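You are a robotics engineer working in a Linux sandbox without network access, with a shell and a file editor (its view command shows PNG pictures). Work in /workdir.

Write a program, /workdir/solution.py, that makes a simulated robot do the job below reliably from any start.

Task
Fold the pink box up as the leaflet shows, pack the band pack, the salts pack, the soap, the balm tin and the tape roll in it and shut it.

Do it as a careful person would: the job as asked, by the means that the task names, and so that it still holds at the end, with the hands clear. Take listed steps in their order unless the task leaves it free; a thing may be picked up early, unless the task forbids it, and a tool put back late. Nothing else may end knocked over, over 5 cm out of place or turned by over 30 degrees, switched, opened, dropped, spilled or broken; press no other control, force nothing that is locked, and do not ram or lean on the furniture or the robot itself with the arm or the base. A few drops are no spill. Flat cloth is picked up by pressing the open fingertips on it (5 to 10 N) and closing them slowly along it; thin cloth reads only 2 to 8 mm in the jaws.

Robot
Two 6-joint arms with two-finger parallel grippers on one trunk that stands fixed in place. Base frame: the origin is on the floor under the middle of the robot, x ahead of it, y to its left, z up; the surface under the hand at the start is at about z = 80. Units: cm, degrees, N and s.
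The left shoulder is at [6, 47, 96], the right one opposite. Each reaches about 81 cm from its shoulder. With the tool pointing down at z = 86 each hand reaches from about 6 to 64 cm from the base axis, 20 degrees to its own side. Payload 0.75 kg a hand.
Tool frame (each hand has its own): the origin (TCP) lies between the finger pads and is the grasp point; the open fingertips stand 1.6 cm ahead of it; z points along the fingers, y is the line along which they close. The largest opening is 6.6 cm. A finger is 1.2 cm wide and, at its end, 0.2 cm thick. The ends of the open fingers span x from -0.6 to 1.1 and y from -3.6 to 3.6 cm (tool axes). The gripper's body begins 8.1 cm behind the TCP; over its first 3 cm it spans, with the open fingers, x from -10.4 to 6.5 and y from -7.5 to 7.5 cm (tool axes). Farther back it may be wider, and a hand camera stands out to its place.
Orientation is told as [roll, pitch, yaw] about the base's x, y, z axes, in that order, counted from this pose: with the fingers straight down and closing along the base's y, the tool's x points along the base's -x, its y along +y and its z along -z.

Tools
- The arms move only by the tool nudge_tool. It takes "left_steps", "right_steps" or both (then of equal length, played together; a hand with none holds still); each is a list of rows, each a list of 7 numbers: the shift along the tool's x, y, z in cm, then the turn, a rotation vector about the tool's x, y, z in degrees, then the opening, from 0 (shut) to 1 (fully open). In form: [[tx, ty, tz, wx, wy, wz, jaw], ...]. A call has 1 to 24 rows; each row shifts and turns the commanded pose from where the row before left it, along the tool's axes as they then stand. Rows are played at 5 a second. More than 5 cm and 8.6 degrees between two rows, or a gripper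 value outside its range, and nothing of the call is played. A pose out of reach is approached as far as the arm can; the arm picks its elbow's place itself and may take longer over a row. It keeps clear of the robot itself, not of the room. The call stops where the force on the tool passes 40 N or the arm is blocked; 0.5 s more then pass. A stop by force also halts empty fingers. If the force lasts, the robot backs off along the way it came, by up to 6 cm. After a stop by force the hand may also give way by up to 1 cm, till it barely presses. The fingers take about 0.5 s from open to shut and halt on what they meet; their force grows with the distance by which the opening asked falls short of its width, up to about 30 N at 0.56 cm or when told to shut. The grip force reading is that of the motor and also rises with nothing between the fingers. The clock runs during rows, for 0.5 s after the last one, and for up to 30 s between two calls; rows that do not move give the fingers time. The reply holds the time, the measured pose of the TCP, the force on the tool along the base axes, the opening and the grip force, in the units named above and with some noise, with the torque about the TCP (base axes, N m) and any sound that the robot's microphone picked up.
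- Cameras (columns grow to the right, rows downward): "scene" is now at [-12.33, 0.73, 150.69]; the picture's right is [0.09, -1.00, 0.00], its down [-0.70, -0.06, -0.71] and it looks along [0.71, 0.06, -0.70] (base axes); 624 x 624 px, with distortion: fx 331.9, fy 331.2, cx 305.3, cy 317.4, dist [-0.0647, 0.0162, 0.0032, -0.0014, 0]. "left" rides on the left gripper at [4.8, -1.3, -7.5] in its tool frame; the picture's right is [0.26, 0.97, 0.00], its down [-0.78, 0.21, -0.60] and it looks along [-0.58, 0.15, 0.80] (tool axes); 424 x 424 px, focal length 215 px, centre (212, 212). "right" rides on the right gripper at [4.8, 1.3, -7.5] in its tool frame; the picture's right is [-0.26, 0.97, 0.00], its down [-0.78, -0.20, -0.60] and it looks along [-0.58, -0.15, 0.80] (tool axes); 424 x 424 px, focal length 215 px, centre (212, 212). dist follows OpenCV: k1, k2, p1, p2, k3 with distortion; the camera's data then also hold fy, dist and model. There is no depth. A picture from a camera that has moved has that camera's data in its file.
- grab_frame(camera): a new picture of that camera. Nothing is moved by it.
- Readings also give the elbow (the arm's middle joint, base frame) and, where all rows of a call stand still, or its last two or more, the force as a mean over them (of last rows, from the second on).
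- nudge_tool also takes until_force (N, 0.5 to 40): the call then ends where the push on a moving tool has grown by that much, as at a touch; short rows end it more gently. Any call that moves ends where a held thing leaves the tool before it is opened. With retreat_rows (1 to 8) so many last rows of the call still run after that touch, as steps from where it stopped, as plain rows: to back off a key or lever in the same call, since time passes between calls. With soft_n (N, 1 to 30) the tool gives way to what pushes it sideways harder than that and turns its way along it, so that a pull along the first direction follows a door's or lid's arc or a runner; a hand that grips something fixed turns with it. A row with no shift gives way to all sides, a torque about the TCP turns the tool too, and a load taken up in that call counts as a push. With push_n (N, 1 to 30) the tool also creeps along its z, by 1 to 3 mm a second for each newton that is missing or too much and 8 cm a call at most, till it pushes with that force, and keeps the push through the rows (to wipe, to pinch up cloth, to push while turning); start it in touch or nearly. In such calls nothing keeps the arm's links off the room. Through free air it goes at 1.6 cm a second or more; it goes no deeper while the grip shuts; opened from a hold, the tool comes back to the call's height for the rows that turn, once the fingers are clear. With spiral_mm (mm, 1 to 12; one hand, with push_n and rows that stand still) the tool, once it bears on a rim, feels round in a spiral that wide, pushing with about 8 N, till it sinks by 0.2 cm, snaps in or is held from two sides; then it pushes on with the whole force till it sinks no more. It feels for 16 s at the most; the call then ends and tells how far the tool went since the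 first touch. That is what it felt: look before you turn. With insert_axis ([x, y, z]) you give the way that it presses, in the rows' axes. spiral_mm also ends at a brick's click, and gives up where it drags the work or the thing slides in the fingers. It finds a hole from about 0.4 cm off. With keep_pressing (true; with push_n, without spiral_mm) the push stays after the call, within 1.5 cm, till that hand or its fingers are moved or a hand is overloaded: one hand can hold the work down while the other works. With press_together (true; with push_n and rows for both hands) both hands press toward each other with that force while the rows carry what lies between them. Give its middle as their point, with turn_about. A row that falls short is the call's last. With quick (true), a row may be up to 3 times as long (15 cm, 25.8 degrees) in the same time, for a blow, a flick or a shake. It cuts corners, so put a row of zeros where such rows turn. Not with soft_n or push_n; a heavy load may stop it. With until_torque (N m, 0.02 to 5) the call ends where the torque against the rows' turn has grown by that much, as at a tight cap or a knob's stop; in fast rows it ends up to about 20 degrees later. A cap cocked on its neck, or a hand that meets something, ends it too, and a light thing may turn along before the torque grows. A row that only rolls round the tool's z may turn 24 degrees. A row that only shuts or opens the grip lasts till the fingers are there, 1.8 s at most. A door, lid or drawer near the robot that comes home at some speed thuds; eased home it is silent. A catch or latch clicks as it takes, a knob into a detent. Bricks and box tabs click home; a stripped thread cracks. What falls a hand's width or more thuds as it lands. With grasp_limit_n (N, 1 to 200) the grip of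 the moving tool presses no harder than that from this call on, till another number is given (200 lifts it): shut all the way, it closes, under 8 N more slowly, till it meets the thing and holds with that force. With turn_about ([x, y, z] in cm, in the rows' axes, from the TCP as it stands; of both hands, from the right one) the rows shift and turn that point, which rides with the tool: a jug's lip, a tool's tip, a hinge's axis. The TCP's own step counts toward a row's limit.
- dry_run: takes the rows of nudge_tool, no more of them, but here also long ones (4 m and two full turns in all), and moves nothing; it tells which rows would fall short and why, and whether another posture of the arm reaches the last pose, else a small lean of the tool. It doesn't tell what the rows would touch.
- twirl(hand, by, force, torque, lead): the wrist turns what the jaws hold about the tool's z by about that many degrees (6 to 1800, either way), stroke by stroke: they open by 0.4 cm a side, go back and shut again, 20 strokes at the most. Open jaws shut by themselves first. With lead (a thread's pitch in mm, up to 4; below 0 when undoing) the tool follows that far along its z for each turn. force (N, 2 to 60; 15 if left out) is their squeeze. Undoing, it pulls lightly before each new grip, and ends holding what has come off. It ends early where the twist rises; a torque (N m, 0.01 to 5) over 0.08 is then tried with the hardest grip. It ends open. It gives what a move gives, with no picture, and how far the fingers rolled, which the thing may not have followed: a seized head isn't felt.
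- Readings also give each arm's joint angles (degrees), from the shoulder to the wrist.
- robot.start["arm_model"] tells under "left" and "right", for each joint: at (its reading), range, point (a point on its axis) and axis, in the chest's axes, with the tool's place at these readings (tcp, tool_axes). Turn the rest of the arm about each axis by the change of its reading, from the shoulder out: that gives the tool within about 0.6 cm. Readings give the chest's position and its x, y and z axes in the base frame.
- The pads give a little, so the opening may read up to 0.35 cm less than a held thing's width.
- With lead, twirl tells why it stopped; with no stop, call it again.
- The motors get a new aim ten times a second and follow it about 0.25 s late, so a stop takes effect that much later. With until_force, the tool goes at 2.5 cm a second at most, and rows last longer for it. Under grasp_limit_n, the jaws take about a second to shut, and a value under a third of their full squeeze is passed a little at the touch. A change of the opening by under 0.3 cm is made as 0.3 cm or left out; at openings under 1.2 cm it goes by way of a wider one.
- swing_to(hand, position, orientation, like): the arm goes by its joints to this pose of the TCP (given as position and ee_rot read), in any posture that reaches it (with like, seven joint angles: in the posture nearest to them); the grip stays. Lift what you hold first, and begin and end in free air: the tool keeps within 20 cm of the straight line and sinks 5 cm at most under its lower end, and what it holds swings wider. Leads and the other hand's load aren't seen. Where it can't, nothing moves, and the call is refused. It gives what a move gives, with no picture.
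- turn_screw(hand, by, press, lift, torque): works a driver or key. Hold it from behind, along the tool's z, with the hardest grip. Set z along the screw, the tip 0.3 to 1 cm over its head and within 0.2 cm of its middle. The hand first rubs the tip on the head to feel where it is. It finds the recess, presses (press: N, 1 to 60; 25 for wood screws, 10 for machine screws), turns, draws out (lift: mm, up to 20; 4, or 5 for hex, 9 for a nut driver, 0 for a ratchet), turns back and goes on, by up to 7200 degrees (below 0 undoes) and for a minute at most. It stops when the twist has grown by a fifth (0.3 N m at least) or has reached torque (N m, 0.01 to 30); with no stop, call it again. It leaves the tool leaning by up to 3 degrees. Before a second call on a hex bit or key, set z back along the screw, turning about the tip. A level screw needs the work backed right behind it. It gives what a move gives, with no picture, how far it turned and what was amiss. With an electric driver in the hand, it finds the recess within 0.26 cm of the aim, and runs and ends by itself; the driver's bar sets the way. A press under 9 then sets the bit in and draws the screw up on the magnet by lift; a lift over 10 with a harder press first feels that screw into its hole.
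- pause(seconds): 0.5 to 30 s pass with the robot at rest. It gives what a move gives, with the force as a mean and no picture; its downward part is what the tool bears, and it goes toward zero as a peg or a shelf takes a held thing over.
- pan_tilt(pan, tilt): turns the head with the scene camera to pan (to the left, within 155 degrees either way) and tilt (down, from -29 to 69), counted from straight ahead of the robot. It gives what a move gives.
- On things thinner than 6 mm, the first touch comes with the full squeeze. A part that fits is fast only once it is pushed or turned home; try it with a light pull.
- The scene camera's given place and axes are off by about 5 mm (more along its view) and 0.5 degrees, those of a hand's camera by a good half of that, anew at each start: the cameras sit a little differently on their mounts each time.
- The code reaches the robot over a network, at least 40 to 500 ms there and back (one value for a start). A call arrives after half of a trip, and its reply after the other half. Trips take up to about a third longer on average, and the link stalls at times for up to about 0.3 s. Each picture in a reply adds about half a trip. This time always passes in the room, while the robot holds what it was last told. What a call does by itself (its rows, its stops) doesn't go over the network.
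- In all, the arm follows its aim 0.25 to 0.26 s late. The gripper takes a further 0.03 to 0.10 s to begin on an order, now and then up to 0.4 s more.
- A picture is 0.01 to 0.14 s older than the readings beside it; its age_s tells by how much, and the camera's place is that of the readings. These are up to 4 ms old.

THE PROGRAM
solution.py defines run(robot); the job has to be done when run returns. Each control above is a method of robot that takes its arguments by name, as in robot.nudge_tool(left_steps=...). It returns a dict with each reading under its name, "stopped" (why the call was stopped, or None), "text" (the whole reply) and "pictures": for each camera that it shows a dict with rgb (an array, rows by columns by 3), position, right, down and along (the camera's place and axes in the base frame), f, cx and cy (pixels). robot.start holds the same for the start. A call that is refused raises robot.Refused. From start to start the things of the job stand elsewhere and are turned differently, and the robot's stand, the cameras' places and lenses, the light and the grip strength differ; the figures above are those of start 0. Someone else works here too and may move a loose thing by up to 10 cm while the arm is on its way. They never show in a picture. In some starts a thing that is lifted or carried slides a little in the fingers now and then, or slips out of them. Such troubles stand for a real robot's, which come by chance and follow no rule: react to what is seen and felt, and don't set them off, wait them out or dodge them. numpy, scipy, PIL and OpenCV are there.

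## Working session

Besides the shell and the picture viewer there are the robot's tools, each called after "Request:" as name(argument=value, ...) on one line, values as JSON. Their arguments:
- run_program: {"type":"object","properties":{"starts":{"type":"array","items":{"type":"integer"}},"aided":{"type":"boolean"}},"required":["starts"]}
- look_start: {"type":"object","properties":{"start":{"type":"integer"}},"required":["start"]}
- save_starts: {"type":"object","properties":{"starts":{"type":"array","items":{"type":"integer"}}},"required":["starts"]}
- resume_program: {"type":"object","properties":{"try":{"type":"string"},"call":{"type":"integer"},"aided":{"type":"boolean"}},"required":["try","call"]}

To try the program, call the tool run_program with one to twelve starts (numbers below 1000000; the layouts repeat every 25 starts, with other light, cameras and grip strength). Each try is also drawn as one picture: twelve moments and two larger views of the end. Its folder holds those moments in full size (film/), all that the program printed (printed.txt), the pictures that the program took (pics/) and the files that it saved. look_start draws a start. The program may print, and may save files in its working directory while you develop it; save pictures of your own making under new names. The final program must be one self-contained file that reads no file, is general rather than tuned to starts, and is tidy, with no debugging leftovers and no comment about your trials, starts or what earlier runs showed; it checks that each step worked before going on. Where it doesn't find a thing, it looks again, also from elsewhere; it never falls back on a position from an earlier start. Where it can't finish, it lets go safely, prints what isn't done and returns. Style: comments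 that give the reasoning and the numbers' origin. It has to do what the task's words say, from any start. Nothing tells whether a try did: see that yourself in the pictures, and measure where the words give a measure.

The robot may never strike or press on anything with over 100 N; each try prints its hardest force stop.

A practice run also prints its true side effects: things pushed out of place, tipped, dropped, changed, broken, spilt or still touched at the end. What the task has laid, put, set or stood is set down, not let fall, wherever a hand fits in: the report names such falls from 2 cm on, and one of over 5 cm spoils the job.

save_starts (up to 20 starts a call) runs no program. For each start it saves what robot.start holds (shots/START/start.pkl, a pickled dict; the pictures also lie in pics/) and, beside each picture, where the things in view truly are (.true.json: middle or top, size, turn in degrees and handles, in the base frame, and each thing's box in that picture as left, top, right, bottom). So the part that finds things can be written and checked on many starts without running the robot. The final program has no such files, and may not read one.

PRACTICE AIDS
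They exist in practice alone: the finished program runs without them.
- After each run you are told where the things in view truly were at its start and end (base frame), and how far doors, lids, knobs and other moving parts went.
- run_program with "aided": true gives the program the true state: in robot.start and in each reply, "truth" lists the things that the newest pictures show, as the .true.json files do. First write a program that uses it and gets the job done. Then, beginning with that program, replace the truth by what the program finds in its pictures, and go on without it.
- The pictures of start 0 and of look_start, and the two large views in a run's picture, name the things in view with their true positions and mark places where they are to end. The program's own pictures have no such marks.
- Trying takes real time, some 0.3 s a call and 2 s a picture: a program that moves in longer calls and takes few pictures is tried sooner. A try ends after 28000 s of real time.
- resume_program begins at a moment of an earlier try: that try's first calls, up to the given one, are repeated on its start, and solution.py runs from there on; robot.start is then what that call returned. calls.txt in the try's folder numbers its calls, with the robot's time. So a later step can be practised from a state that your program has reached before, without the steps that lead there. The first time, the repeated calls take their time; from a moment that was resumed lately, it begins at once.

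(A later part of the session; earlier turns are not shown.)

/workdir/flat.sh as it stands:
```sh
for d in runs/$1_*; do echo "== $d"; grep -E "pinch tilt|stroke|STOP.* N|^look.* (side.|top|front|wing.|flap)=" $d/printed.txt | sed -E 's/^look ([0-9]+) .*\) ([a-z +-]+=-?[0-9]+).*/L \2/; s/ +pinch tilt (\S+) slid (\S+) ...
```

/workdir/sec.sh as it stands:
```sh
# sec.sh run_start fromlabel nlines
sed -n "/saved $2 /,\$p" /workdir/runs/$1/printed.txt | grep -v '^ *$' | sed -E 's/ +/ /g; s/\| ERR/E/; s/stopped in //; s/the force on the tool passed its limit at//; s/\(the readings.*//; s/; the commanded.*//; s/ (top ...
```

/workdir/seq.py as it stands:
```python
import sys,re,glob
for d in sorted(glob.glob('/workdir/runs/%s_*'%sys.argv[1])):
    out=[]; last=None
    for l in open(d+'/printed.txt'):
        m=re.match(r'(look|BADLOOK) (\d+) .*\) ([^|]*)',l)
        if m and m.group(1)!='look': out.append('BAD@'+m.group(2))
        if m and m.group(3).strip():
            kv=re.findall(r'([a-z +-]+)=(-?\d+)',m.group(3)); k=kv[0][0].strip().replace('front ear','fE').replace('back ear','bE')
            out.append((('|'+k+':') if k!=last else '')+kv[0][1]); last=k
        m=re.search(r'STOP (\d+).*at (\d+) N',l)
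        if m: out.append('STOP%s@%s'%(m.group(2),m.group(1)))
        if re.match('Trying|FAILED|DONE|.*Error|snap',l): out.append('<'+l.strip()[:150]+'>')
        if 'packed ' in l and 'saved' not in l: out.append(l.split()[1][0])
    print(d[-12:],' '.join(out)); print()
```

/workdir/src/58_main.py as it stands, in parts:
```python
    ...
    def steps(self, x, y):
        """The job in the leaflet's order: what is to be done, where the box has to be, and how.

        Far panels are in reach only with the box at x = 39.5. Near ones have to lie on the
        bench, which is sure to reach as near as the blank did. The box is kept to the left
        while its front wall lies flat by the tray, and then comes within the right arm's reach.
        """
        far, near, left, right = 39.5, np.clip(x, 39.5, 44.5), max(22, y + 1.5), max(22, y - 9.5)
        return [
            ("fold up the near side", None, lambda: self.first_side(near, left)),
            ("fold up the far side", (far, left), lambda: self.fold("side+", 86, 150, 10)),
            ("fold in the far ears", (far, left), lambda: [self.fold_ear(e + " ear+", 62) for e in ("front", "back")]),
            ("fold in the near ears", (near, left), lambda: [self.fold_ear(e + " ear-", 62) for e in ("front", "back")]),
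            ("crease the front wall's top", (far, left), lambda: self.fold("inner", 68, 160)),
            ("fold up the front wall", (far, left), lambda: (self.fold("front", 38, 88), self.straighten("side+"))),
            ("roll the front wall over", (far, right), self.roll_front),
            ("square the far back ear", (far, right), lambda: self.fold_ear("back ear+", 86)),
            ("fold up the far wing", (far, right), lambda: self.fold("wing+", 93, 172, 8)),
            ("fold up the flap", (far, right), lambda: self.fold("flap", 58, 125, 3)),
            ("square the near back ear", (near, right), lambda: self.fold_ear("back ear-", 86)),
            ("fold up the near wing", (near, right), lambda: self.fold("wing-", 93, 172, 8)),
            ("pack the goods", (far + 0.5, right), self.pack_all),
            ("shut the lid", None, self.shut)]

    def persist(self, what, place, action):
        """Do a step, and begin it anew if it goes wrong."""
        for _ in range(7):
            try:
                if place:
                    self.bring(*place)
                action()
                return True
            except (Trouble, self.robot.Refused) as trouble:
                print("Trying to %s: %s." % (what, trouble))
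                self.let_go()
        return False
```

```bash
cd /workdir && python3 seq.py 080 | sed -E 's/Trying to //g; s/<snap[^>]*>//g; s/roll the front wall over/roll/g' | cut -c1-620
```

```text
080_start100 |side-:-0 9 STOP48@27 9 9 STOP48@47 10 21 38 83 89 90 90 |side+:-1 -1 8 22 51 85 92 |side-:88 90 |fE+:-24 74 |bE+:-16 76 |side-:88 89 |fE-:-22 77 <fold in the near ears: the box has crept away.> |side-:77 91 |fE-:74 |bE-:-19 77 |side-:72 91 |top:4 11 19 32 75 |front:1 19 38 |side+:76 86 |side-:81 90 |front:34 STOP57@375 <roll: the inner wall is caught on an ear.> 46 BAD@436 63 BAD@439 29 BAD@442 58 BAD@445 72 <roll: the box does not look as it should.> BAD@455 |side-:64 BAD@458 90 BAD@461 89 90 BAD@471 91 91 91 BAD@485 90 92 |front:77 93 84 26 |inner:99 <roll: the front wall did not lock.> |side-:84 

080_start101 |side-:2 18 37 81 88 88 88 |side+:-0 3 21 44 <fold up the far side: the box has crept away.> |side-:88 88 |side+:44 84 92 |fE+:-29 80 |bE+:-19 70 |fE-:-21 72 <fold in the near ears: the box has crept away.> |side-:74 91 |fE-:71 |bE-:-18 79 |side-:72 90 |top:0 8 16 28 51 87 |side-:89 90 |front:-1 15 30 43 |side+:82 89 |side-:82 89 |front:41 BAD@341 BAD@383 29 BAD@386 29 BAD@389 96 BAD@392 96 <roll: the box does not look as it should.> BAD@399 95 BAD@402 95 BAD@405 95 103 <roll: a pose is out of the left arm's reach.> BAD@416 |side-:98 BAD@419 98 BAD@422 97 94 85 88 90 |front:87 84 75 |inner:97 <roll: 

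080_start103 |side-:-0 2 5 STOP47@35 6 STOP51@44 5 5 6 16 33 78 <fold up the near side: the box has crept away.> 79 87 88 88 |side+:0 11 30 83 91 |side-:88 88 |fE+:-27 79 |bE+:-18 71 |side-:87 88 |fE-:-17 75 |bE-:-16 72 |side-:71 88 |top:3 9 16 26 50 84 |side-:88 89 |front:-0 19 39 |side+:79 87 |side-:81 89 |front:37 BAD@363 STOP57@381 <roll: the inner wall is caught on an ear.> 42 <roll: a pose is out of the right arm's reach.> |side-:89 89 |front:35 STOP40@446 BAD@460 92 BAD@463 37 BAD@466 37 BAD@469 37 <roll: the box does not look as it should.> BAD@476 57 BAD@479 57 BAD@482 58 BAD@485 57 <roll: the box does n

080_start104 |side-:-1 2 16 32 77 89 89 90 |side+:1 0 3 19 41 85 91 |side-:90 90 |fE+:-27 78 |bE+:-18 74 |side-:90 90 |fE-:-22 79 <fold in the near ears: the box has crept away.> |side-:74 90 |fE-:78 |bE-:-24 78 |side-:72 91 |top:0 8 17 27 51 85 |front:-1 21 37 44 |side+:83 90 |side-:86 91 |front:46 BAD@397 48 BAD@400 51 BAD@403 48 48 BAD@408 |inner:96 BAD@411 96 96 <roll: the front wall did not lock.> BAD@420 |side-:75 76 50 BAD@437 59 BAD@440 51 BAD@443 102 89 87 |front:50 BAD@463 BAD@466 36 |inner:101 <roll: the front wall did not lock.> |side-:82 89 |front:58 68 |inner:99 <roll: the front wall did not lock.> 

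080_start105 |side-:1 1 STOP48@26 1 1 0 3 6 6 21 29 STOP40@105 33 78 87 88 88 |side+:-0 2 19 41 83 91 |fE+:-27 78 |bE+:-18 73 <fold in the far ears: the box has crept away.> |side-:88 88 |fE+:77 |bE+:74 |side-:88 88 |fE-:-18 78 |bE-:-16 75 |side-:71 89 |top:-0 3 10 16 27 52 85 |front:-1 20 39 |side+:79 88 |side-:83 91 |front:38 BAD@443 71 BAD@446 55 BAD@449 81 BAD@452 55 <roll: the box does not look as it should.> BAD@459 90 BAD@462 83 BAD@465 90 BAD@468 89 <roll: the box does not look as it should.> BAD@477 90 BAD@480 89 BAD@483 90 BAD@486 89 <roll: the box does not look as it should.> BAD@495 68 BAD@498 89 BAD@

080_start106 |side-:-0 5 20 35 81 89 90 89 |side+:0 6 23 50 85 90 |side-:87 89 |fE+:-26 80 |bE+:-17 73 |side-:90 88 |fE-:-24 77 <fold in the near ears: the box has crept away.> |side-:76 91 |fE-:77 |bE-:-20 75 |side-:72 90 |top:-0 8 17 28 46 84 |side-:90 89 |front:-1 15 34 37 |side+:80 89 |side-:83 90 |front:39 BAD@360 89 |bE+:72 96 |wing+:0 17 51 97 |flap:0 0 2 29 75 |bE-:73 93 |wing-:5 5 STOP46@519 5 6 STOP46@537 6 STOP49@546 6 STOP46@556 -2 STOP46@563 7 STOP40@572 7 7 STOP40@591 6 STOP54@600 6 STOP49@610 6 5 4 STOP40@638 4 <fold up the near wing: the wing- panel would not fold.> 4 20 79 100 T T T T T |flap:74 

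080_start108 |side-:-1 18 35 80 89 90 89 |side+:0 3 21 43 84 91 |side-:89 90 |fE+:-27 76 |bE+:-14 75 |side-:90 91 |fE-:-25 77 <fold in the near ears: the box has crept away.> |side-:78 91 |fE-:77 |bE-:-21 75 |side-:72 90 |top:0 8 17 27 49 82 |side-:90 92 |front:0 20 37 44 |side+:81 89 |side-:84 91 |front:45 BAD@385 84 BAD@388 82 82 <roll: a pose is out of the left arm's reach.> BAD@399 |side-:60 BAD@402 60 75 85 |front:83 83 77 |inner:100 <roll: the front wall did not lock.> |side-:80 90 |front:73 81 77 |inner:97 <roll: the front wall did not lock.> |side-:89 87 |front:74 81 78 |inner:101 <roll: the front wall di

080_start109 |side-:0 1 18 35 80 87 89 88 |side+:-1 -2 -1 -1 -1 -0 <fold up the far side: the box has crept away.> |side-:88 88 |side+:-1 -1 -1 -1 -0 -1 -0 0 16 39 <fold up the far side: the box has crept away.> |side-:86 88 |side+:39 STOP40@250 39 82 93 |fE+:-29 81 |bE+:-18 75 |side-:88 88 |fE-:-20 71 <fold in the near ears: the box has crept away.> |side-:77 90 |fE-:69 |bE-:-19 75 |side-:72 89 |top:2 9 16 26 44 84 |side-:87 90 |front:-1 19 35 42 |side+:83 92 |side-:82 90 |front:45 STOP48@504 <roll: the inner wall is caught on an ear.> 50 STOP40@520 STOP40@538 STOP40@550 BAD@558 33 BAD@561 90 BAD@564 30 29 BAD@5

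080_start111 |side-:-0 18 37 83 89 90 90 |side+:-0 1 13 36 80 88 |side-:88 88 |fE+:-15 76 |bE+:-12 74 |side-:89 89 |fE-:-21 64 <fold in the near ears: the box has crept away.> |side-:74 89 |fE-:63 |bE-:-18 74 |side-:71 89 |top:1 0 0 7 10 16 26 50 87 |side-:89 90 |front:-1 19 33 41 |side+:77 88 |side-:80 89 |front:42 29 |inner:99 <roll: the front wall did not lock.> |side-:82 85 BAD@422 88 87 87 |front:35 26 |inner:100 <roll: the front wall did not lock.> |side-:85 85 |front:24 BAD@497 23 |inner:99 <roll: the front wall did not lock.> |side-:84 89 |front:23 BAD@554 27 |inner:100 <roll: the front wall did not lock.

080_start118 |side-:1 8 25 62 86 86 86 |side+:0 1 18 39 82 90 |side-:85 87 |fE+:-25 75 |bE+:-17 72 |side-:86 86 |fE-:-13 78 <fold in the near ears: the box has crept away.> |side-:75 88 |fE-:77 |bE-:-13 73 |side-:69 86 |top:-0 2 10 14 27 47 77 |side-:87 88 |front:1 15 34 37 |side+:80 89 |side-:81 88 |front:43 BAD@389 68 BAD@392 84 BAD@395 84 BAD@398 82 <roll: the box does not look as it should.> BAD@405 89 BAD@408 90 BAD@411 89 88 <roll: a pose is out of the left arm's reach.> BAD@422 |side-:72 BAD@425 59 BAD@428 61 BAD@431 61 <roll: the box does not look as it should.> BAD@438 65 BAD@441 74 BAD@444 62 60 87 88 8

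080_start123 |side-:-0 20 36 80 88 88 88 |side+:2 19 41 84 91 |side-:87 88 |fE+:-29 76 |bE+:-20 75 |side-:88 89 |fE-:-21 78 <fold in the near ears: the box has crept away.> |side-:77 91 |fE-:78 |bE-:-19 78 |side-:71 88 |top:1 4 11 15 23 42 82 |front:-0 18 35 38 |side+:80 89 |side-:83 91 |front:43 STOP40@350 <roll: the inner wall is caught on an ear.> 54 69 |inner:96 <roll: the front wall did not lock.> |side-:84 89 |front:74 84 88 84 |inner:83 <roll: the front wall did not lock.> |side-:88 90 |front:85 85 87 85 |inner:98 <roll: the front wall did not lock.> |side-:84 87 |front:85 84 85 24 |inner:95 <roll: the fro

080_start124 |side-:0 4 17 35 81 88 88 89 |side+:0 9 27 48 86 |fE+:-10 76 |bE+:-8 73 |side-:88 89 |fE-:-21 78 <fold in the near ears: the box has crept away.> |side-:75 89 |fE-:76 |bE-:-23 77 |side-:73 89 |top:2 4 12 18 28 52 80 |side-:88 90 |front:3 23 39 |side+:75 85 |side-:81 90 |front:39 BAD@373 90 BAD@376 58 BAD@379 30 BAD@382 30 <roll: the box does not look as it should.> BAD@391 57 BAD@394 58 BAD@397 57 BAD@400 57 <roll: the box does not look as it should.> BAD@409 57 BAD@412 58 BAD@415 57 BAD@418 57 <roll: the box does not look as it should.> BAD@427 58 BAD@430 58 BAD@433 57 BAD@436 58 <roll: the box does
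```

```bash
cd /workdir && for s in 101 108 118 124 111 106; do echo "## $s"; sh sec.sh 080_start$s front 14 | cut -c1-170; done; echo; sh sec.sh 079_start108 front 14
```

```text
## 101
look 322 l s165/178 h62/100 box [38.3 32.5] -2.2 ([0.3 0.2]) side-=82 E frontE-=-6 front=-6 top=15 frontE+=-7
look 330 l s184/197 h62/93 box [39.6 21.9] 0.3 ([0.3 0.2]) side-=89 E frontE-=-13 front=-7 top=14 frontE+=-7
look 333 l s269/292 h57/79 box [39.8 22.1] 1.0 ([0.5 0.4]) front=41 side+=90 side-=87 E frontE+=-7 front=-9 top=14
look 338 r s240/260 h57/88 box [39.6 22. ] 0.4 ([0.3 0.3]) E top=14 frontE+=-7 frontE-=-13 front=-9
BADLOOK 341 r s241/262 h22/51 box [39.7 22. ] 0.5 ([0.4 0.3]) E frontE-=-13 top=14 front=-8 frontE+=-7
look 344 r s240/259 h64/96 box [39.6 22. ] 0.3 ([0.3 0.3]) E top=14 frontE-=-13 front=-9 frontE+=-7
 wall up err [ 0.1 -0.2 -0.5] w5.7/3.2 gf 31.0 F [-13 -30 10] [39.5, 22.4] frontE-=86 front=51 frontE+=86
 half over err [ 0.1 -0. -0.6] w5.3/2.8 gf 28.2 F [-1 -1 12] [39.5, 22.5] frontE-=87 top=114 front=37 side-=91 frontE+=87
 straddled err [-0.2 0. -0.2] w5.1/5.1 gf 0.0 F [ 4 -2 4] [39.5, 22.5] frontE-=88 frontE+=88 top=115 front=36 side-=91
 240 err [ 0.4 -0.5 2.5] w4.1/4.0 gf 1.8 F [-1 -2 27] [39.5, 22.5] frontE-=88 frontE+=88 top=117 front=36 side-=91
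 squeezed 14 err [ 0. -1.4 3. ] w3.4/2.0 gf 28.1 F [-18 9 24] [35.4, 17.9] frontE-=94 frontE+=98 front=34 top=124 side+=87 side-=91
 squeezed 14 err [ 0.1 -1.4 3. ] w3.3/2.0 gf 26.8 F [-15 7 23] [35.4, 17.9] frontE-=99 frontE+=100 front=35 top=124 side+=87 side-=91
 squeezed 14 err [ 0.1 -1.4 3. ] w3.3/2.0 gf 26.4 F [-15 7 22] [35.4, 17.8] frontE-=98 frontE+=100 front=35 top=124 side+=87 side-=91
## 108
look 329 l s161/189 h71/93 box [38.7 26.2] 0.0 ([-0. -0.1]) side-=84 E front=-6 frontE+=-13
look 337 l s186/208 h62/97 box [39.6 23.4] 1.8 ([-0. -0.1]) side-=91 E frontE-=-9 front=-6
look 340 l s265/284 h53/67 box [39.7 23.4] 2.1 ([ 0.1 -0.1]) front=45 side+=91 side-=86 E frontE-=-9 frontE+=-13
look 345 r s217/229 h69/95 box [39.7 23.4] 2.2 ([ 0.1 -0.1]) E frontE-=-9 frontE+=-13
look 348 r s231/245 h34/50 box [39.7 23.4] 2.1 ([ 0.1 -0.1]) E frontE-=-9 frontE+=-13
 wall up err [-0.1 -0.3 -1.8] w5.0/3.2 gf 30.5 F [-16 -33 4] [39.8, 24.4] frontE-=86 side-=90 top=98 frontE+=87
 half over err [-0.1 -0.4 -1.5] w4.8/2.8 gf 25.5 F [ -7 -12 14] [39.8, 24.5] frontE-=85 side-=90 front=30 top=116 frontE+=86
 straddled err [-0. -0.1 -0. ] w5.1/5.1 gf 0.1 F [ 4 -2 4] [39.9, 24.6] frontE-=85 frontE+=86 side-=90 front=30 top=116
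 240 err [ 0.6 -1.1 2.2] w3.8/4.0 gf 2.2 F [ 7 -4 25] [39.9, 24.7] frontE-=85 frontE+=85 front=29 side-=90 top=120
 squeezed 14 err [ 0.1 -1.4 2.5] w3.7/2.0 gf 31.3 F [-17 8 20] [36.4, 20.4] frontE-=92 frontE+=98 front=29 side+=86 top=127 side-=91
 squeezed 14 err [ 0.1 -1.5 2.5] w3.7/2.0 gf 31.3 F [-16 7 20] [36.4, 20.4] frontE-=92 frontE+=98 front=29 side+=86 top=127 side-=91
 squeezed 14 err [ 0.1 -1.5 2.6] w3.7/2.0 gf 31.2 F [-13 5 19] [36.4, 20.4] frontE-=92 frontE+=98 front=29 side+=86 top=127 side-=91
 squeezed 14 err [ 0.1 -1.5 2.6] w3.7/2.0 gf 30.8 F [-14 5 18] [36.4, 20.4] frontE-=92 frontE+=98 front=30 side+=86 top=127 side-=91
## 118
look 339 l s161/196 h71/91 box [38.9 26.7] -0.4 ([-0.4 -0.1]) side-=81 E front=-7 frontE+=-13
look 347 l s188/237 h58/88 box [39.7 22.7] 1.0 ([-0.4 -0.2]) side-=88 E frontE-=-6 front=-7 frontE+=-12
look 350 l s275/285 h49/58 box [39.8 22.7] 1.1 ([-0.3 -0.2]) front=43 side+=88 side-=86 E frontE+=-12
look 355 r s215/223 h71/79 box [39.8 22.7] 1.1 ([-0.3 -0.1]) E frontE+=-12
look 358 r s228/240 h36/46 box [39.8 22.7] 0.9 ([-0.3 -0.1]) E frontE-=-6 frontE+=-12
 wall up err [-0.3 -0.2 -1.4] w5.1/3.2 gf 28.6 F [-11 -26 5] [40.3, 23.8] frontE-=82 frontE+=86
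 half over err [-0.3 -0.5 -1.3] w5.0/2.8 gf 29.4 F [ -7 -12 12] [40.3, 23.8] frontE-=85 front=28 top=115 frontE+=83
 straddled err [-0.4 0.1 -0.3] w5.1/5.1 gf 0.0 F [2 0 4] [40.3, 23.9] frontE-=86 frontE+=84 front=27 top=116
 240 err [ 0.2 -0.9 1.9] w4.1/4.0 gf 3.3 F [ 3 -5 20] [40.3, 24.0] frontE+=88 frontE-=89 side+=91 front=27 top=121 side-=90
 squeezed 14 err [ 0.1 -1.4 2.5] w3.6/2.0 gf 29.5 F [-18 8 19] [37.0, 19.8] frontE-=89 frontE+=92 front=28 top=127 side-=91
 squeezed 14 err [ 0.1 -1.4 2.6] w3.5/2.0 gf 29.8 F [-16 4 18] [37.1, 19.8] frontE-=89 frontE+=92 front=30 top=127 side-=91
 squeezed 14 err [ 0.1 -1.5 2.6] w3.4/2.0 gf 30.1 F [-15 5 20] [37.1, 19.8] frontE-=89 frontE+=91 front=31 top=126 side-=91
 squeezed 14 err [ 0.1 -1.5 2.7] w3.4/2.0 gf 29.9 F [-10 2 22] [37.1, 19.7] frontE-=89 frontE+=91 front=31 top=126 side-=91
## 124
look 313 l s180/203 h70/88 box [38.9 24.7] -0.2 ([0.1 0. ]) side-=81 E frontE+=-8
look 321 l s193/213 h69/91 box [39.7 21.9] 0.4 ([ 0.1 -0.1]) side-=90 E frontE-=-8
look 324 l s289/301 h42/62 box [39.8 21.9] 0.7 ([ 0.2 -0.1]) front=39 side+=86 side-=88 E frontE-=-8 frontE+=-8
look 329 r s213/226 h86/97 box [39.8 22. ] 0.4 ([ 0.2 -0. ]) E frontE-=-8 frontE+=-8
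look 332 r s240/246 h34/43 box [39.8 21.9] 0.4 ([ 0.2 -0.1]) E frontE-=-8 frontE+=-8
 wall up err [-0.4 -0.4 -1.3] w5.4/3.2 gf 33.1 F [-12 -28 6] [39.7, 22.7] frontE-=84 top=98 front=43 frontE+=82
 half over err [-0.3 -0.4 -1.2] w5.2/2.8 gf 32.7 F [-6 -9 12] [39.7, 22.7] frontE-=85 side+=89 front=30 top=116 frontE+=86
 straddled err [0.3 0. 0.2] w5.1/5.1 gf 0.1 F [ 2 -2 4] [39.7, 22.8] frontE-=86 frontE+=86 side+=90 front=29 top=117
 240 err [ 0.5 -1. 2.1] w4.1/4.0 gf 2.7 F [ 3 -4 21] [39.7, 22.8] frontE-=86 frontE+=86 side+=91 front=28 top=119 side-=91
 squeezed 14 err [-0.3 -1.7 2.4] w3.6/2.0 gf 32.7 F [-17 6 18] [36.1, 18.7] frontE-=93 frontE+=97 front=28 top=129 side-=91
 squeezed 14 err [-0.3 -1.7 2.4] w3.6/2.0 gf 32.7 F [-16 5 19] [36.1, 18.7] frontE-=93 frontE+=97 front=28 top=129 side-=91
 squeezed 14 err [-0.3 -1.8 2.4] w3.6/2.0 gf 32.5 F [-14 4 18] [36.1, 18.7] frontE-=93 frontE+=97 front=28 top=129 side-=91
 squeezed 14 err [-0.3 -1.8 2.4] w3.6/2.0 gf 32.9 F [-15 4 18] [36.1, 18.6] frontE-=93 frontE+=97 front=28 top=129 side-=91
## 111
look 349 l s170/186 h58/92 box [39.1 24.6] -2.1 ([-0.1 -0.5]) side-=80 E frontE-=-7 top=12 frontE+=-10
look 357 l s175/192 h59/87 box [39.5 22. ] -0.5 ([-0.1 -0.6]) side-=89 E frontE-=-17 top=11 frontE+=-10
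look 360 l s272/280 h48/65 box [39.5 22.1] 0.2 ([-0.1 -0.5]) front=42 side+=87 side-=90 E top=10 frontE-=-17 frontE+=-10
look 365 r s223/243 h71/93 box [39.7 22.2] 0.0 ([ 0.1 -0.4]) E top=10 frontE-=-17 frontE+=-10
look 369 r s225/244 h40/48 box [39.5 22.1] -0.6 ([-0.1 -0.5]) E frontE-=-17 top=10 frontE+=-10
 STOP 374 row 14 (right hand): the held thing left the tool
 wall up err [-0. -0.3 0.5] w3.3/3.2 gf 1.2 F [ 9 15 -6] [39.6, 22.9] frontE-=89 side+=90 front=78 frontE+=89
 half over err [-0.2 -0.7 -1.1] w2.7/2.8 gf 1.1 F [ 0 -3 6] [39.9, 25.0] frontE-=82 top=127 front=10 frontE+=82
 straddled err [0.1 0. 0.4] w5.1/5.1 gf 0.0 F [ 3 -2 5] [39.9, 25.0] frontE+=82 frontE-=82 top=127 front=9
 240 err [0.2 0.2 0.5] w4.0/4.0 gf 0.7 F [ 4 -3 8] [39.9, 25.0] frontE+=88 frontE-=88 top=144 front=0
 squeezed 14 err [ 0.7 -0.5 1.2] w1.6/2.0 gf 16.3 F [-5 3 2] [39.6, 22.5] frontE+=91 front=-7 top=157 frontE-=91
 squeezed 14 err [ 0.7 -0.5 1.2] w1.6/2.0 gf 16.3 F [-5 3 2] [39.6, 22.5] frontE+=91 front=-7 top=157 frontE-=91
 squeezed 14 err [ 0.7 -0.5 1.2] w1.6/2.0 gf 16.3 F [-5 3 2] [39.6, 22.5] frontE+=91 front=-7 top=157 frontE-=91
## 106
look 344 l s190/202 h61/88 box [39.3 26.3] -0.1 ([-0.2 0.1]) side-=83 E front=-7 top=10 frontE+=-8
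look 352 l s202/223 h58/91 box [39.8 22.8] 1.2 ([-0.1 0. ]) side-=90 E frontE-=-9 front=-8 frontE+=-8
look 355 l s295/302 h53/69 box [39.8 22.9] 1.4 ([-0.1 0.1]) front=39 side+=88 side-=91 E frontE+=-8
BADLOOK 360 r s242/251 h34/94 box [39.9 22.9] 1.5 ([0. 0.1]) E frontE-=-9 frontE+=-8
look 363 r s226/241 h71/83 box [39.8 23. ] 1.3 ([-0.2 0.2]) E frontE+=-8 top=10 frontE-=-9
look 366 r s229/246 h44/50 box [39.7 22.9] 1.1 ([-0.3 0.1]) E frontE-=-9 frontE+=-8
 wall up err [ 0.4 -0. -0.8] w3.2/3.2 gf 0.6 F [ -8 -19 3] [40.0, 22.8] frontE-=89 front=86 side-=89 frontE+=89
 half over err [0.3 0.2 0.2] w2.8/2.8 gf 4.6 F [ 2 -4 18] [40.0, 22.8] frontE-=90 top=98 side+=90 front=88 inner=11 frontE+=90
 straddled err [ 0. -0. -0.5] w5.1/5.1 gf 0.1 F [ 3 -3 5] [40.0, 23.1] frontE-=90 frontE+=90 side+=90 top=98 front=88 inner=25
 240 err [ 0.2 0.1 -0.1] w4.0/4.0 gf 0.7 F [ 4 -4 16] [39.9, 22.6] frontE-=90 frontE+=90 side+=90 front=88 top=98 inner=52
 squeezed 14 err [0.4 0. 0.1] w1.9/2.0 gf 17.8 F [-11 6 5] [40.2, 22.2] frontE+=91 inner=104 front=91 top=69 frontE-=91
 squeezed 14 err [0.4 0. 0.1] w1.9/2.0 gf 17.8 F [-11 6 5] [40.2, 22.2] frontE+=91 inner=104 front=91 top=69 frontE-=91
 squeezed 14 err [0.4 0. 0.1] w1.9/2.0 gf 17.8 F [-11 6 5] [40.2, 22.2] frontE+=91 inner=104 front=91 top=69 frontE-=91

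look 322 l s166/187 h55/85 box [39.1 27.2] -0.4 ([-0.1 -0.1]) side-=85 E top=14 frontE+=-8
look 330 l s196/208 h68/99 box [39.9 22.8] 1.0 ([ 0.1 -0. ]) side-=91 E frontE-=-7 front=-8 top=11
look 333 l s270/288 h52/69 box [40.1 22.8] 1.6 ([0.3 0. ]) front=41 side+=91 side-=85 E front=-6 top=11 frontE-=-7 frontE+=-7
look 339 r s226/245 h37/51 box [39.9 22.8] 1.0 ([ 0. -0.]) E frontE-=-7 top=10 front=-6 frontE+=-7
 wall up err [ 0.6 -0.4 -1. ] w2.9/2.8 gf 2.6 F [-12 -27 5] [39.9, 23.1] frontE-=90 front=90 side-=90 frontE+=90
 half over err [ 0.5 -0.3 -0.3] w2.9/2.8 gf 3.8 F [ -1 -11 18] [39.9, 23.1] frontE-=90 top=98 front=90 side-=90 frontE+=90
 straddled err [ 0.1 -0. -0.3] w5.1/5.1 gf 0.0 F [ 2 -2 5] [39.9, 23.3] frontE-=90 frontE+=90 top=99 front=90 side-=90 inner=11
 240 err [ 0.1 -0.1 -0. ] w3.9/4.0 gf 0.2 F [ 5 -4 10] [39.9, 23.2] frontE+=90 frontE-=90 side-=90 front=90 top=99 inner=57
 STOP 357 row 5 (left hand): the held thing left the tool
 SOUND 358 heard: click, click
 squeezed 14 err [ 0.1 -0. 0.1] w1.5/2.0 gf 9.4 F [14 -7 9] [39.8, 22.8] frontE+=90 inner=98 front=90 top=82 frontE-=90 side-=90
 squeezed 14 err [ 0.1 -0. 0.1] w1.5/2.0 gf 9.4 F [14 -7 9] [39.8, 22.8] frontE+=90 inner=98 front=90 top=82 frontE-=90 side-=90
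 squeezed 14 err [ 0.1 -0. 0.1] w1.5/2.0 gf 9.4 F [14 -7 9] [39.8, 22.8] frontE+=90 inner=98 front=90 top=82 frontE-=90 side-=90
```

```bash
cd /workdir && sh sec.sh 080_start106 packed 42 | cut -c1-150; echo; sh sec.sh 080_start106 be- 22 | cut -c1-140; for s in 100 103; do echo "# $s"; grep -v '^ *$' runs/080_start$s/printed.txt | sed -E 's/ +/ /g; s/the force on the tool passed its limit at//; s/\(the readings.*//' | head -14 | cut -c1-140; done
```

```text
look 866 l s269/283 h73/79 box [40.4 22.3] -0.5 ([-0.1 0. ]) flap=74 E 
look 869 r s272/286 h143/177 box [40.2 22.4] -0.9 ([-0.3 0.1]) E
look 876 l s217/238 h79/82 box [40.3 23. ] -0.4 ([-0.2 0.1]) E
 flap held err [ 0.1 -0.8 0.1] w2.2/0.0 gf 0.0 F [1 1 3] [40.5, 22.9]
 back up err [-0.2 -0.4 0.7] w0.2/0.0 gf 14.2 F [-7 10 -1] [40.1, 23.0] lid=11
 buckled err [-0. -0.1 1.3] w0.2/0.0 gf 13.3 F [ 8 -6 2] [40.2, 23.0] flap=84 lid=9
look 889 l s221/238 h77/95 box [40.1 23. ] -0.4 ([-0.1 0. ]) lid=2 back=26 E
 flap held err [0.2 0. 0.3] w0.2/0.0 gf 14.0 F [1 4 4] [40.3, 22.9] flap=78 lid=-1
 back up err [-0.1 -0.4 0.7] w0.2/0.0 gf 14.4 F [-8 10 -2] [39.9, 23.3] lid=8
 buckled err [-0. -0.1 1.6] w0.3/0.0 gf 13.9 F [ 5 -4 7] [40.0, 23.0] flap=92 lid=8
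look 901 l s217/235 h95/109 box [40.1 23.1] -0.8 ([-0. 0.1]) lid=1 back=28 E
 over 56 err [-0.1 -0.4 0.9] w6.6/6.6 gf 0.0 F [ 9 4 -5] [40.1, 23.0]
 over 76 err [-0. -0.2 1. ] w6.6/6.6 gf 0.0 F [ 9 5 -3] [40.1, 23.0] lid=6
 over 97 err [-0. -0.2 0.9] w6.6/6.6 gf 0.0 F [-1 1 -5] [40.1, 23.0] lid=7
 over 114 err [-0. -0.2 1.1] w6.6/6.6 gf 0.0 F [ 0 2 -6] [40.1, 23.0] lid=18
 over 128 err [-0.1 -0.2 0.9] w6.6/6.6 gf 0.1 F [-9 7 -2] [40.1, 23.0] lid=34
 tucked err [-0.2 -0.6 0.8] w3.0/3.1 gf 2.2 F [-8 11 1] [39.9, 22.4] flap=111 lid=78 back=86
Trying to shut the lid: a pose is out of the left arm's reach.
Letting go: a pose is out of the left arm's reach.
look 919 l s273/295 h25/32 box [39.5 23.6] -0.5 ([-0.1 0.1]) flap=76 lid=31 back=45 E backE+=7
look 922 r s282/299 h141/201 box [39.4 23.7] -0.7 ([-0.2 0.2]) E
look 929 l s227/260 h54/69 box [39.5 24.3] -0.2 ([-0.2 0.2]) E backE+=7
 over 97 err [ 0.1 -0.2 0.9] w6.6/6.6 gf 0.1 F [ 0 0 -6] [39.7, 24.1] flap=73 lid=42
 over 114 err [-0.1 -0.4 0.8] w6.6/6.6 gf 0.2 F [-1 1 -6] [39.7, 24.1] flap=73 lid=48
 over 128 err [-0.1 -0.4 0.9] w6.6/6.6 gf 0.5 F [-9 4 -1] [39.7, 24.1] flap=73 lid=53
 tucked err [-0.1 -0.6 0.8] w3.2/3.1 gf 1.8 F [-9 12 2] [39.7, 24.5] flap=86 lid=79 wing+=96
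Trying to shut the lid: a pose is out of the left arm's reach.
look 947 l s267/291 h76/80 box [39.5 24.7] -0.9 ([-0.2 0.1]) flap=75 lid=41 back=48 E 
look 950 r s267/290 h136/199 box [39.5 24.8] -1.2 ([-0.2 0.2]) E
look 957 l s228/248 h78/83 box [39.5 25.3] -0.7 ([-0.2 0.1]) E
 over 97 err [-0.1 -0.3 1. ] w6.6/6.6 gf 0.1 F [-1 0 -5] [39.7, 25.2] lid=45 side-=90
 over 114 err [-0. -0.4 0.8] w6.6/6.6 gf 0.0 F [ 0 1 -6] [39.7, 25.2] lid=50 side-=90
 over 128 err [-0.1 -0.3 0.8] w6.6/6.6 gf 0.1 F [-8 4 -1] [39.7, 25.2] lid=57 side-=90
 tucked err [-0.1 -0.6 1. ] w3.0/3.1 gf 2.6 F [-11 12 4] [39.6, 25.4] flap=88 lid=79 wing-=99 side-=90
Trying to shut the lid: a pose is out of the left arm's reach.
look 975 l s265/284 h78/82 box [39.4 25.6] -1.1 ([-0.2 0.1]) flap=77 lid=41 back=50 E 
look 978 r s264/284 h135/196 box [39.4 25.7] -1.3 ([-0.2 0.2]) E
look 985 l s216/245 h67/80 box [39.4 26.2] -0.9 ([-0.3 0.2]) E
 over 97 err [ 0. -0.3 0.8] w6.6/6.6 gf 0.0 F [ 8 3 -3] [39.7, 26.0] lid=46 wing-=99 side-=90
 over 114 err [-0.1 -0.4 0.9] w6.6/6.6 gf 0.0 F [ 0 0 -6] [39.7, 26.0] lid=51 wing-=99 side-=90
 over 128 err [-0. -0.4 0.8] w6.6/6.6 gf 0.0 F [-9 5 -2] [39.7, 26.0] lid=57 wing-=99 side-=90

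look 505 l s258/272 h167/202 box [40.8 21.9] -1.2 ([-0.2 -0. ]) wing-=5 E 
 pinch tilt -2.6 slid -0.00 spare 0.54 dz 0.00 err [ 0. -0.1 -0. ] w6.2/6.6 gf 10.2 F [-1 2 39] [40.9, 21.9] wing-=0
 stroke 0>56 press 17/11 err [ 0.2 -0.1 -0.4] w4.2/5.5 gf 0.0 F [-11 0 9] [40.8, 21.9] wing-=0
look 515 l s261/277 h160/193 box [40.6 21.9] -0.8 ([-0.2 -0. ]) wing-=5 E 
 STOP 519 row 3 (left hand):  46 N 
 sync l
look 524 l s261/273 h170/198 box [40.6 21.9] -0.8 ([-0.2 -0. ]) wing-=5 E 
 pinch tilt -3.3 slid 0.01 spare 0.88 dz 0.03 err [-0.5 -0.1 -0. ] w6.5/6.6 gf 9.9 F [-3 1 31] [40.8, 21.9] wing-=0
 stroke 0>63 press 15/11 err [ 0.2 0. -0.5] w4.4/5.6 gf 0.1 F [-10 1 6] [40.6, 22.0] wing-=0
look 534 l s256/273 h165/196 box [40.5 22. ] -0.7 ([-0.1 -0. ]) wing-=6 E 
 STOP 537 row 3 (left hand):  46 N 
 sync l
look 542 l s259/272 h168/198 box [40.5 22. ] -0.7 ([-0.1 -0. ]) wing-=6 E 
 STOP 546 row 3 (left hand):  49 N 
 sync l
look 551 l s261/274 h172/201 box [40.5 22. ] -0.7 ([-0.1 -0. ]) wing-=6 E 
 STOP 556 row 2 (left hand):  46 N 
 pinch tilt -4.0 slid 0.77 spare 0.23 dz 0.18 err [0. 0. 0.] w5.9/6.6 gf 3.8 F [-3 1 10] [40.6, 22.0] wing-=0
 sync l
look 561 l s261/277 h180/198 box [40.4 22. ] -0.6 ([-0.2 -0. ]) wing-=-2 E 
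 STOP 563 row 3 (left hand):  46 N 
# 100
 sync r
 sync l
look 9 l s328/360 h330/337 box [44.2 25.3] -33.1 ([-0.2 -0.1]) | ERR 
look 13 l s296/313 h105/110 box [44.3 25.5] -32.9 ([-0.1 0.1]) side-=-0 | ERR 
 pinch tilt -2.6 slid 0.17 spare -0.43 dz 0.04 err [-0.1 0. -0. ] w5.6/6.6 gf 10.2 F [-1 0 21] [44.3, 25.5] 
 stroke 0>56 press 17/11 err [ 0.5 0. -0.5] w3.7/5.0 gf 0.2 F [-8 5 11] [44.4, 25.4] side-=8
look 23 l s278/310 h99/102 box [44.3 25.6] -33.1 ([-0. 0.1]) side-=9 | ERR 
 STOP 27 stopped in row 2 (left hand):  48 N 
 pinch tilt -3.3 slid 0.33 spare 0.20 dz 0.14 err [0. 0. 0.] w6.3/6.6 gf 1.6 F [-2 0 8] [44.3, 25.5] 
 sync l
look 32 l s284/312 h105/108 box [44.3 25.6] -33.2 ([-0. 0.1]) side-=9 | ERR 
 pinch tilt -3.3 slid 0.62 spare -0.11 dz 0.19 err [-0.5 0.1 -0.1] w6.0/6.6 gf 9.6 F [-2 -1 31] [44.2, 25.5] 
 stroke 0>56 press 15/11 err [ 0.5 0.2 -0.5] w4.0/5.3 gf 0.0 F [-11 5 8] [44.6, 25.4] 
look 42 l s286/313 h102/105 box [44.6 25.5] -33.0 ([-0. 0.1]) side-=9 | ERR 
# 103
 sync r
 sync l
look 9 l s387/401 h260/275 box [44.6 36.2] -7.3 ([ 0.1 -0.1]) | ERR 
look 12 l s300/324 h114/118 box [44.7 36.3] -7.3 ([ 0.2 -0. ]) side-=-0 | ERR 
 pinch tilt -2.6 slid 0.33 spare -0.69 dz -0.12 err [-0.2 0.1 -0. ] w5.4/6.6 gf 9.9 F [-1 0 14] [44.3, 36.3] 
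 stroke 0>56 press 17/11 err [ 0.3 0. -0.5] w3.5/4.7 gf 0.1 F [-11 4 8] [44.5, 36.3] side-=2
look 22 l s293/322 h109/110 box [44.7 36.2] -7.3 ([ 0.2 -0.1]) side-=2 | ERR 
 pinch tilt -3.3 slid 0.22 spare -0.20 dz -0.07 err [-0.4 0.1 -0. ] w5.9/6.6 gf 9.2 F [-4 2 26] [44.3, 36.2] 
 stroke 0>56 press 18/11 err [ 0.4 0.1 -0.5] w4.0/5.2 gf 0.0 F [-9 1 7] [44.6, 36.2] side-=7
look 31 l s297/326 h112/113 box [44.8 36.1] -7.4 ([ 0.2 -0.1]) side-=5 | ERR 
 STOP 35 stopped in row 2 (left hand):  47 N 
 pinch tilt -4.0 slid 0.54 spare -0.01 dz -0.02 err [0. 0. 0.] w6.0/6.6 gf 5.0 F [-1 1 8] [44.6, 36.2] 
 sync l
look 40 l s298/325 h107/114 box [44.7 36.1] -7.5 ([ 0.1 -0.1]) side-=6 | ERR 
```

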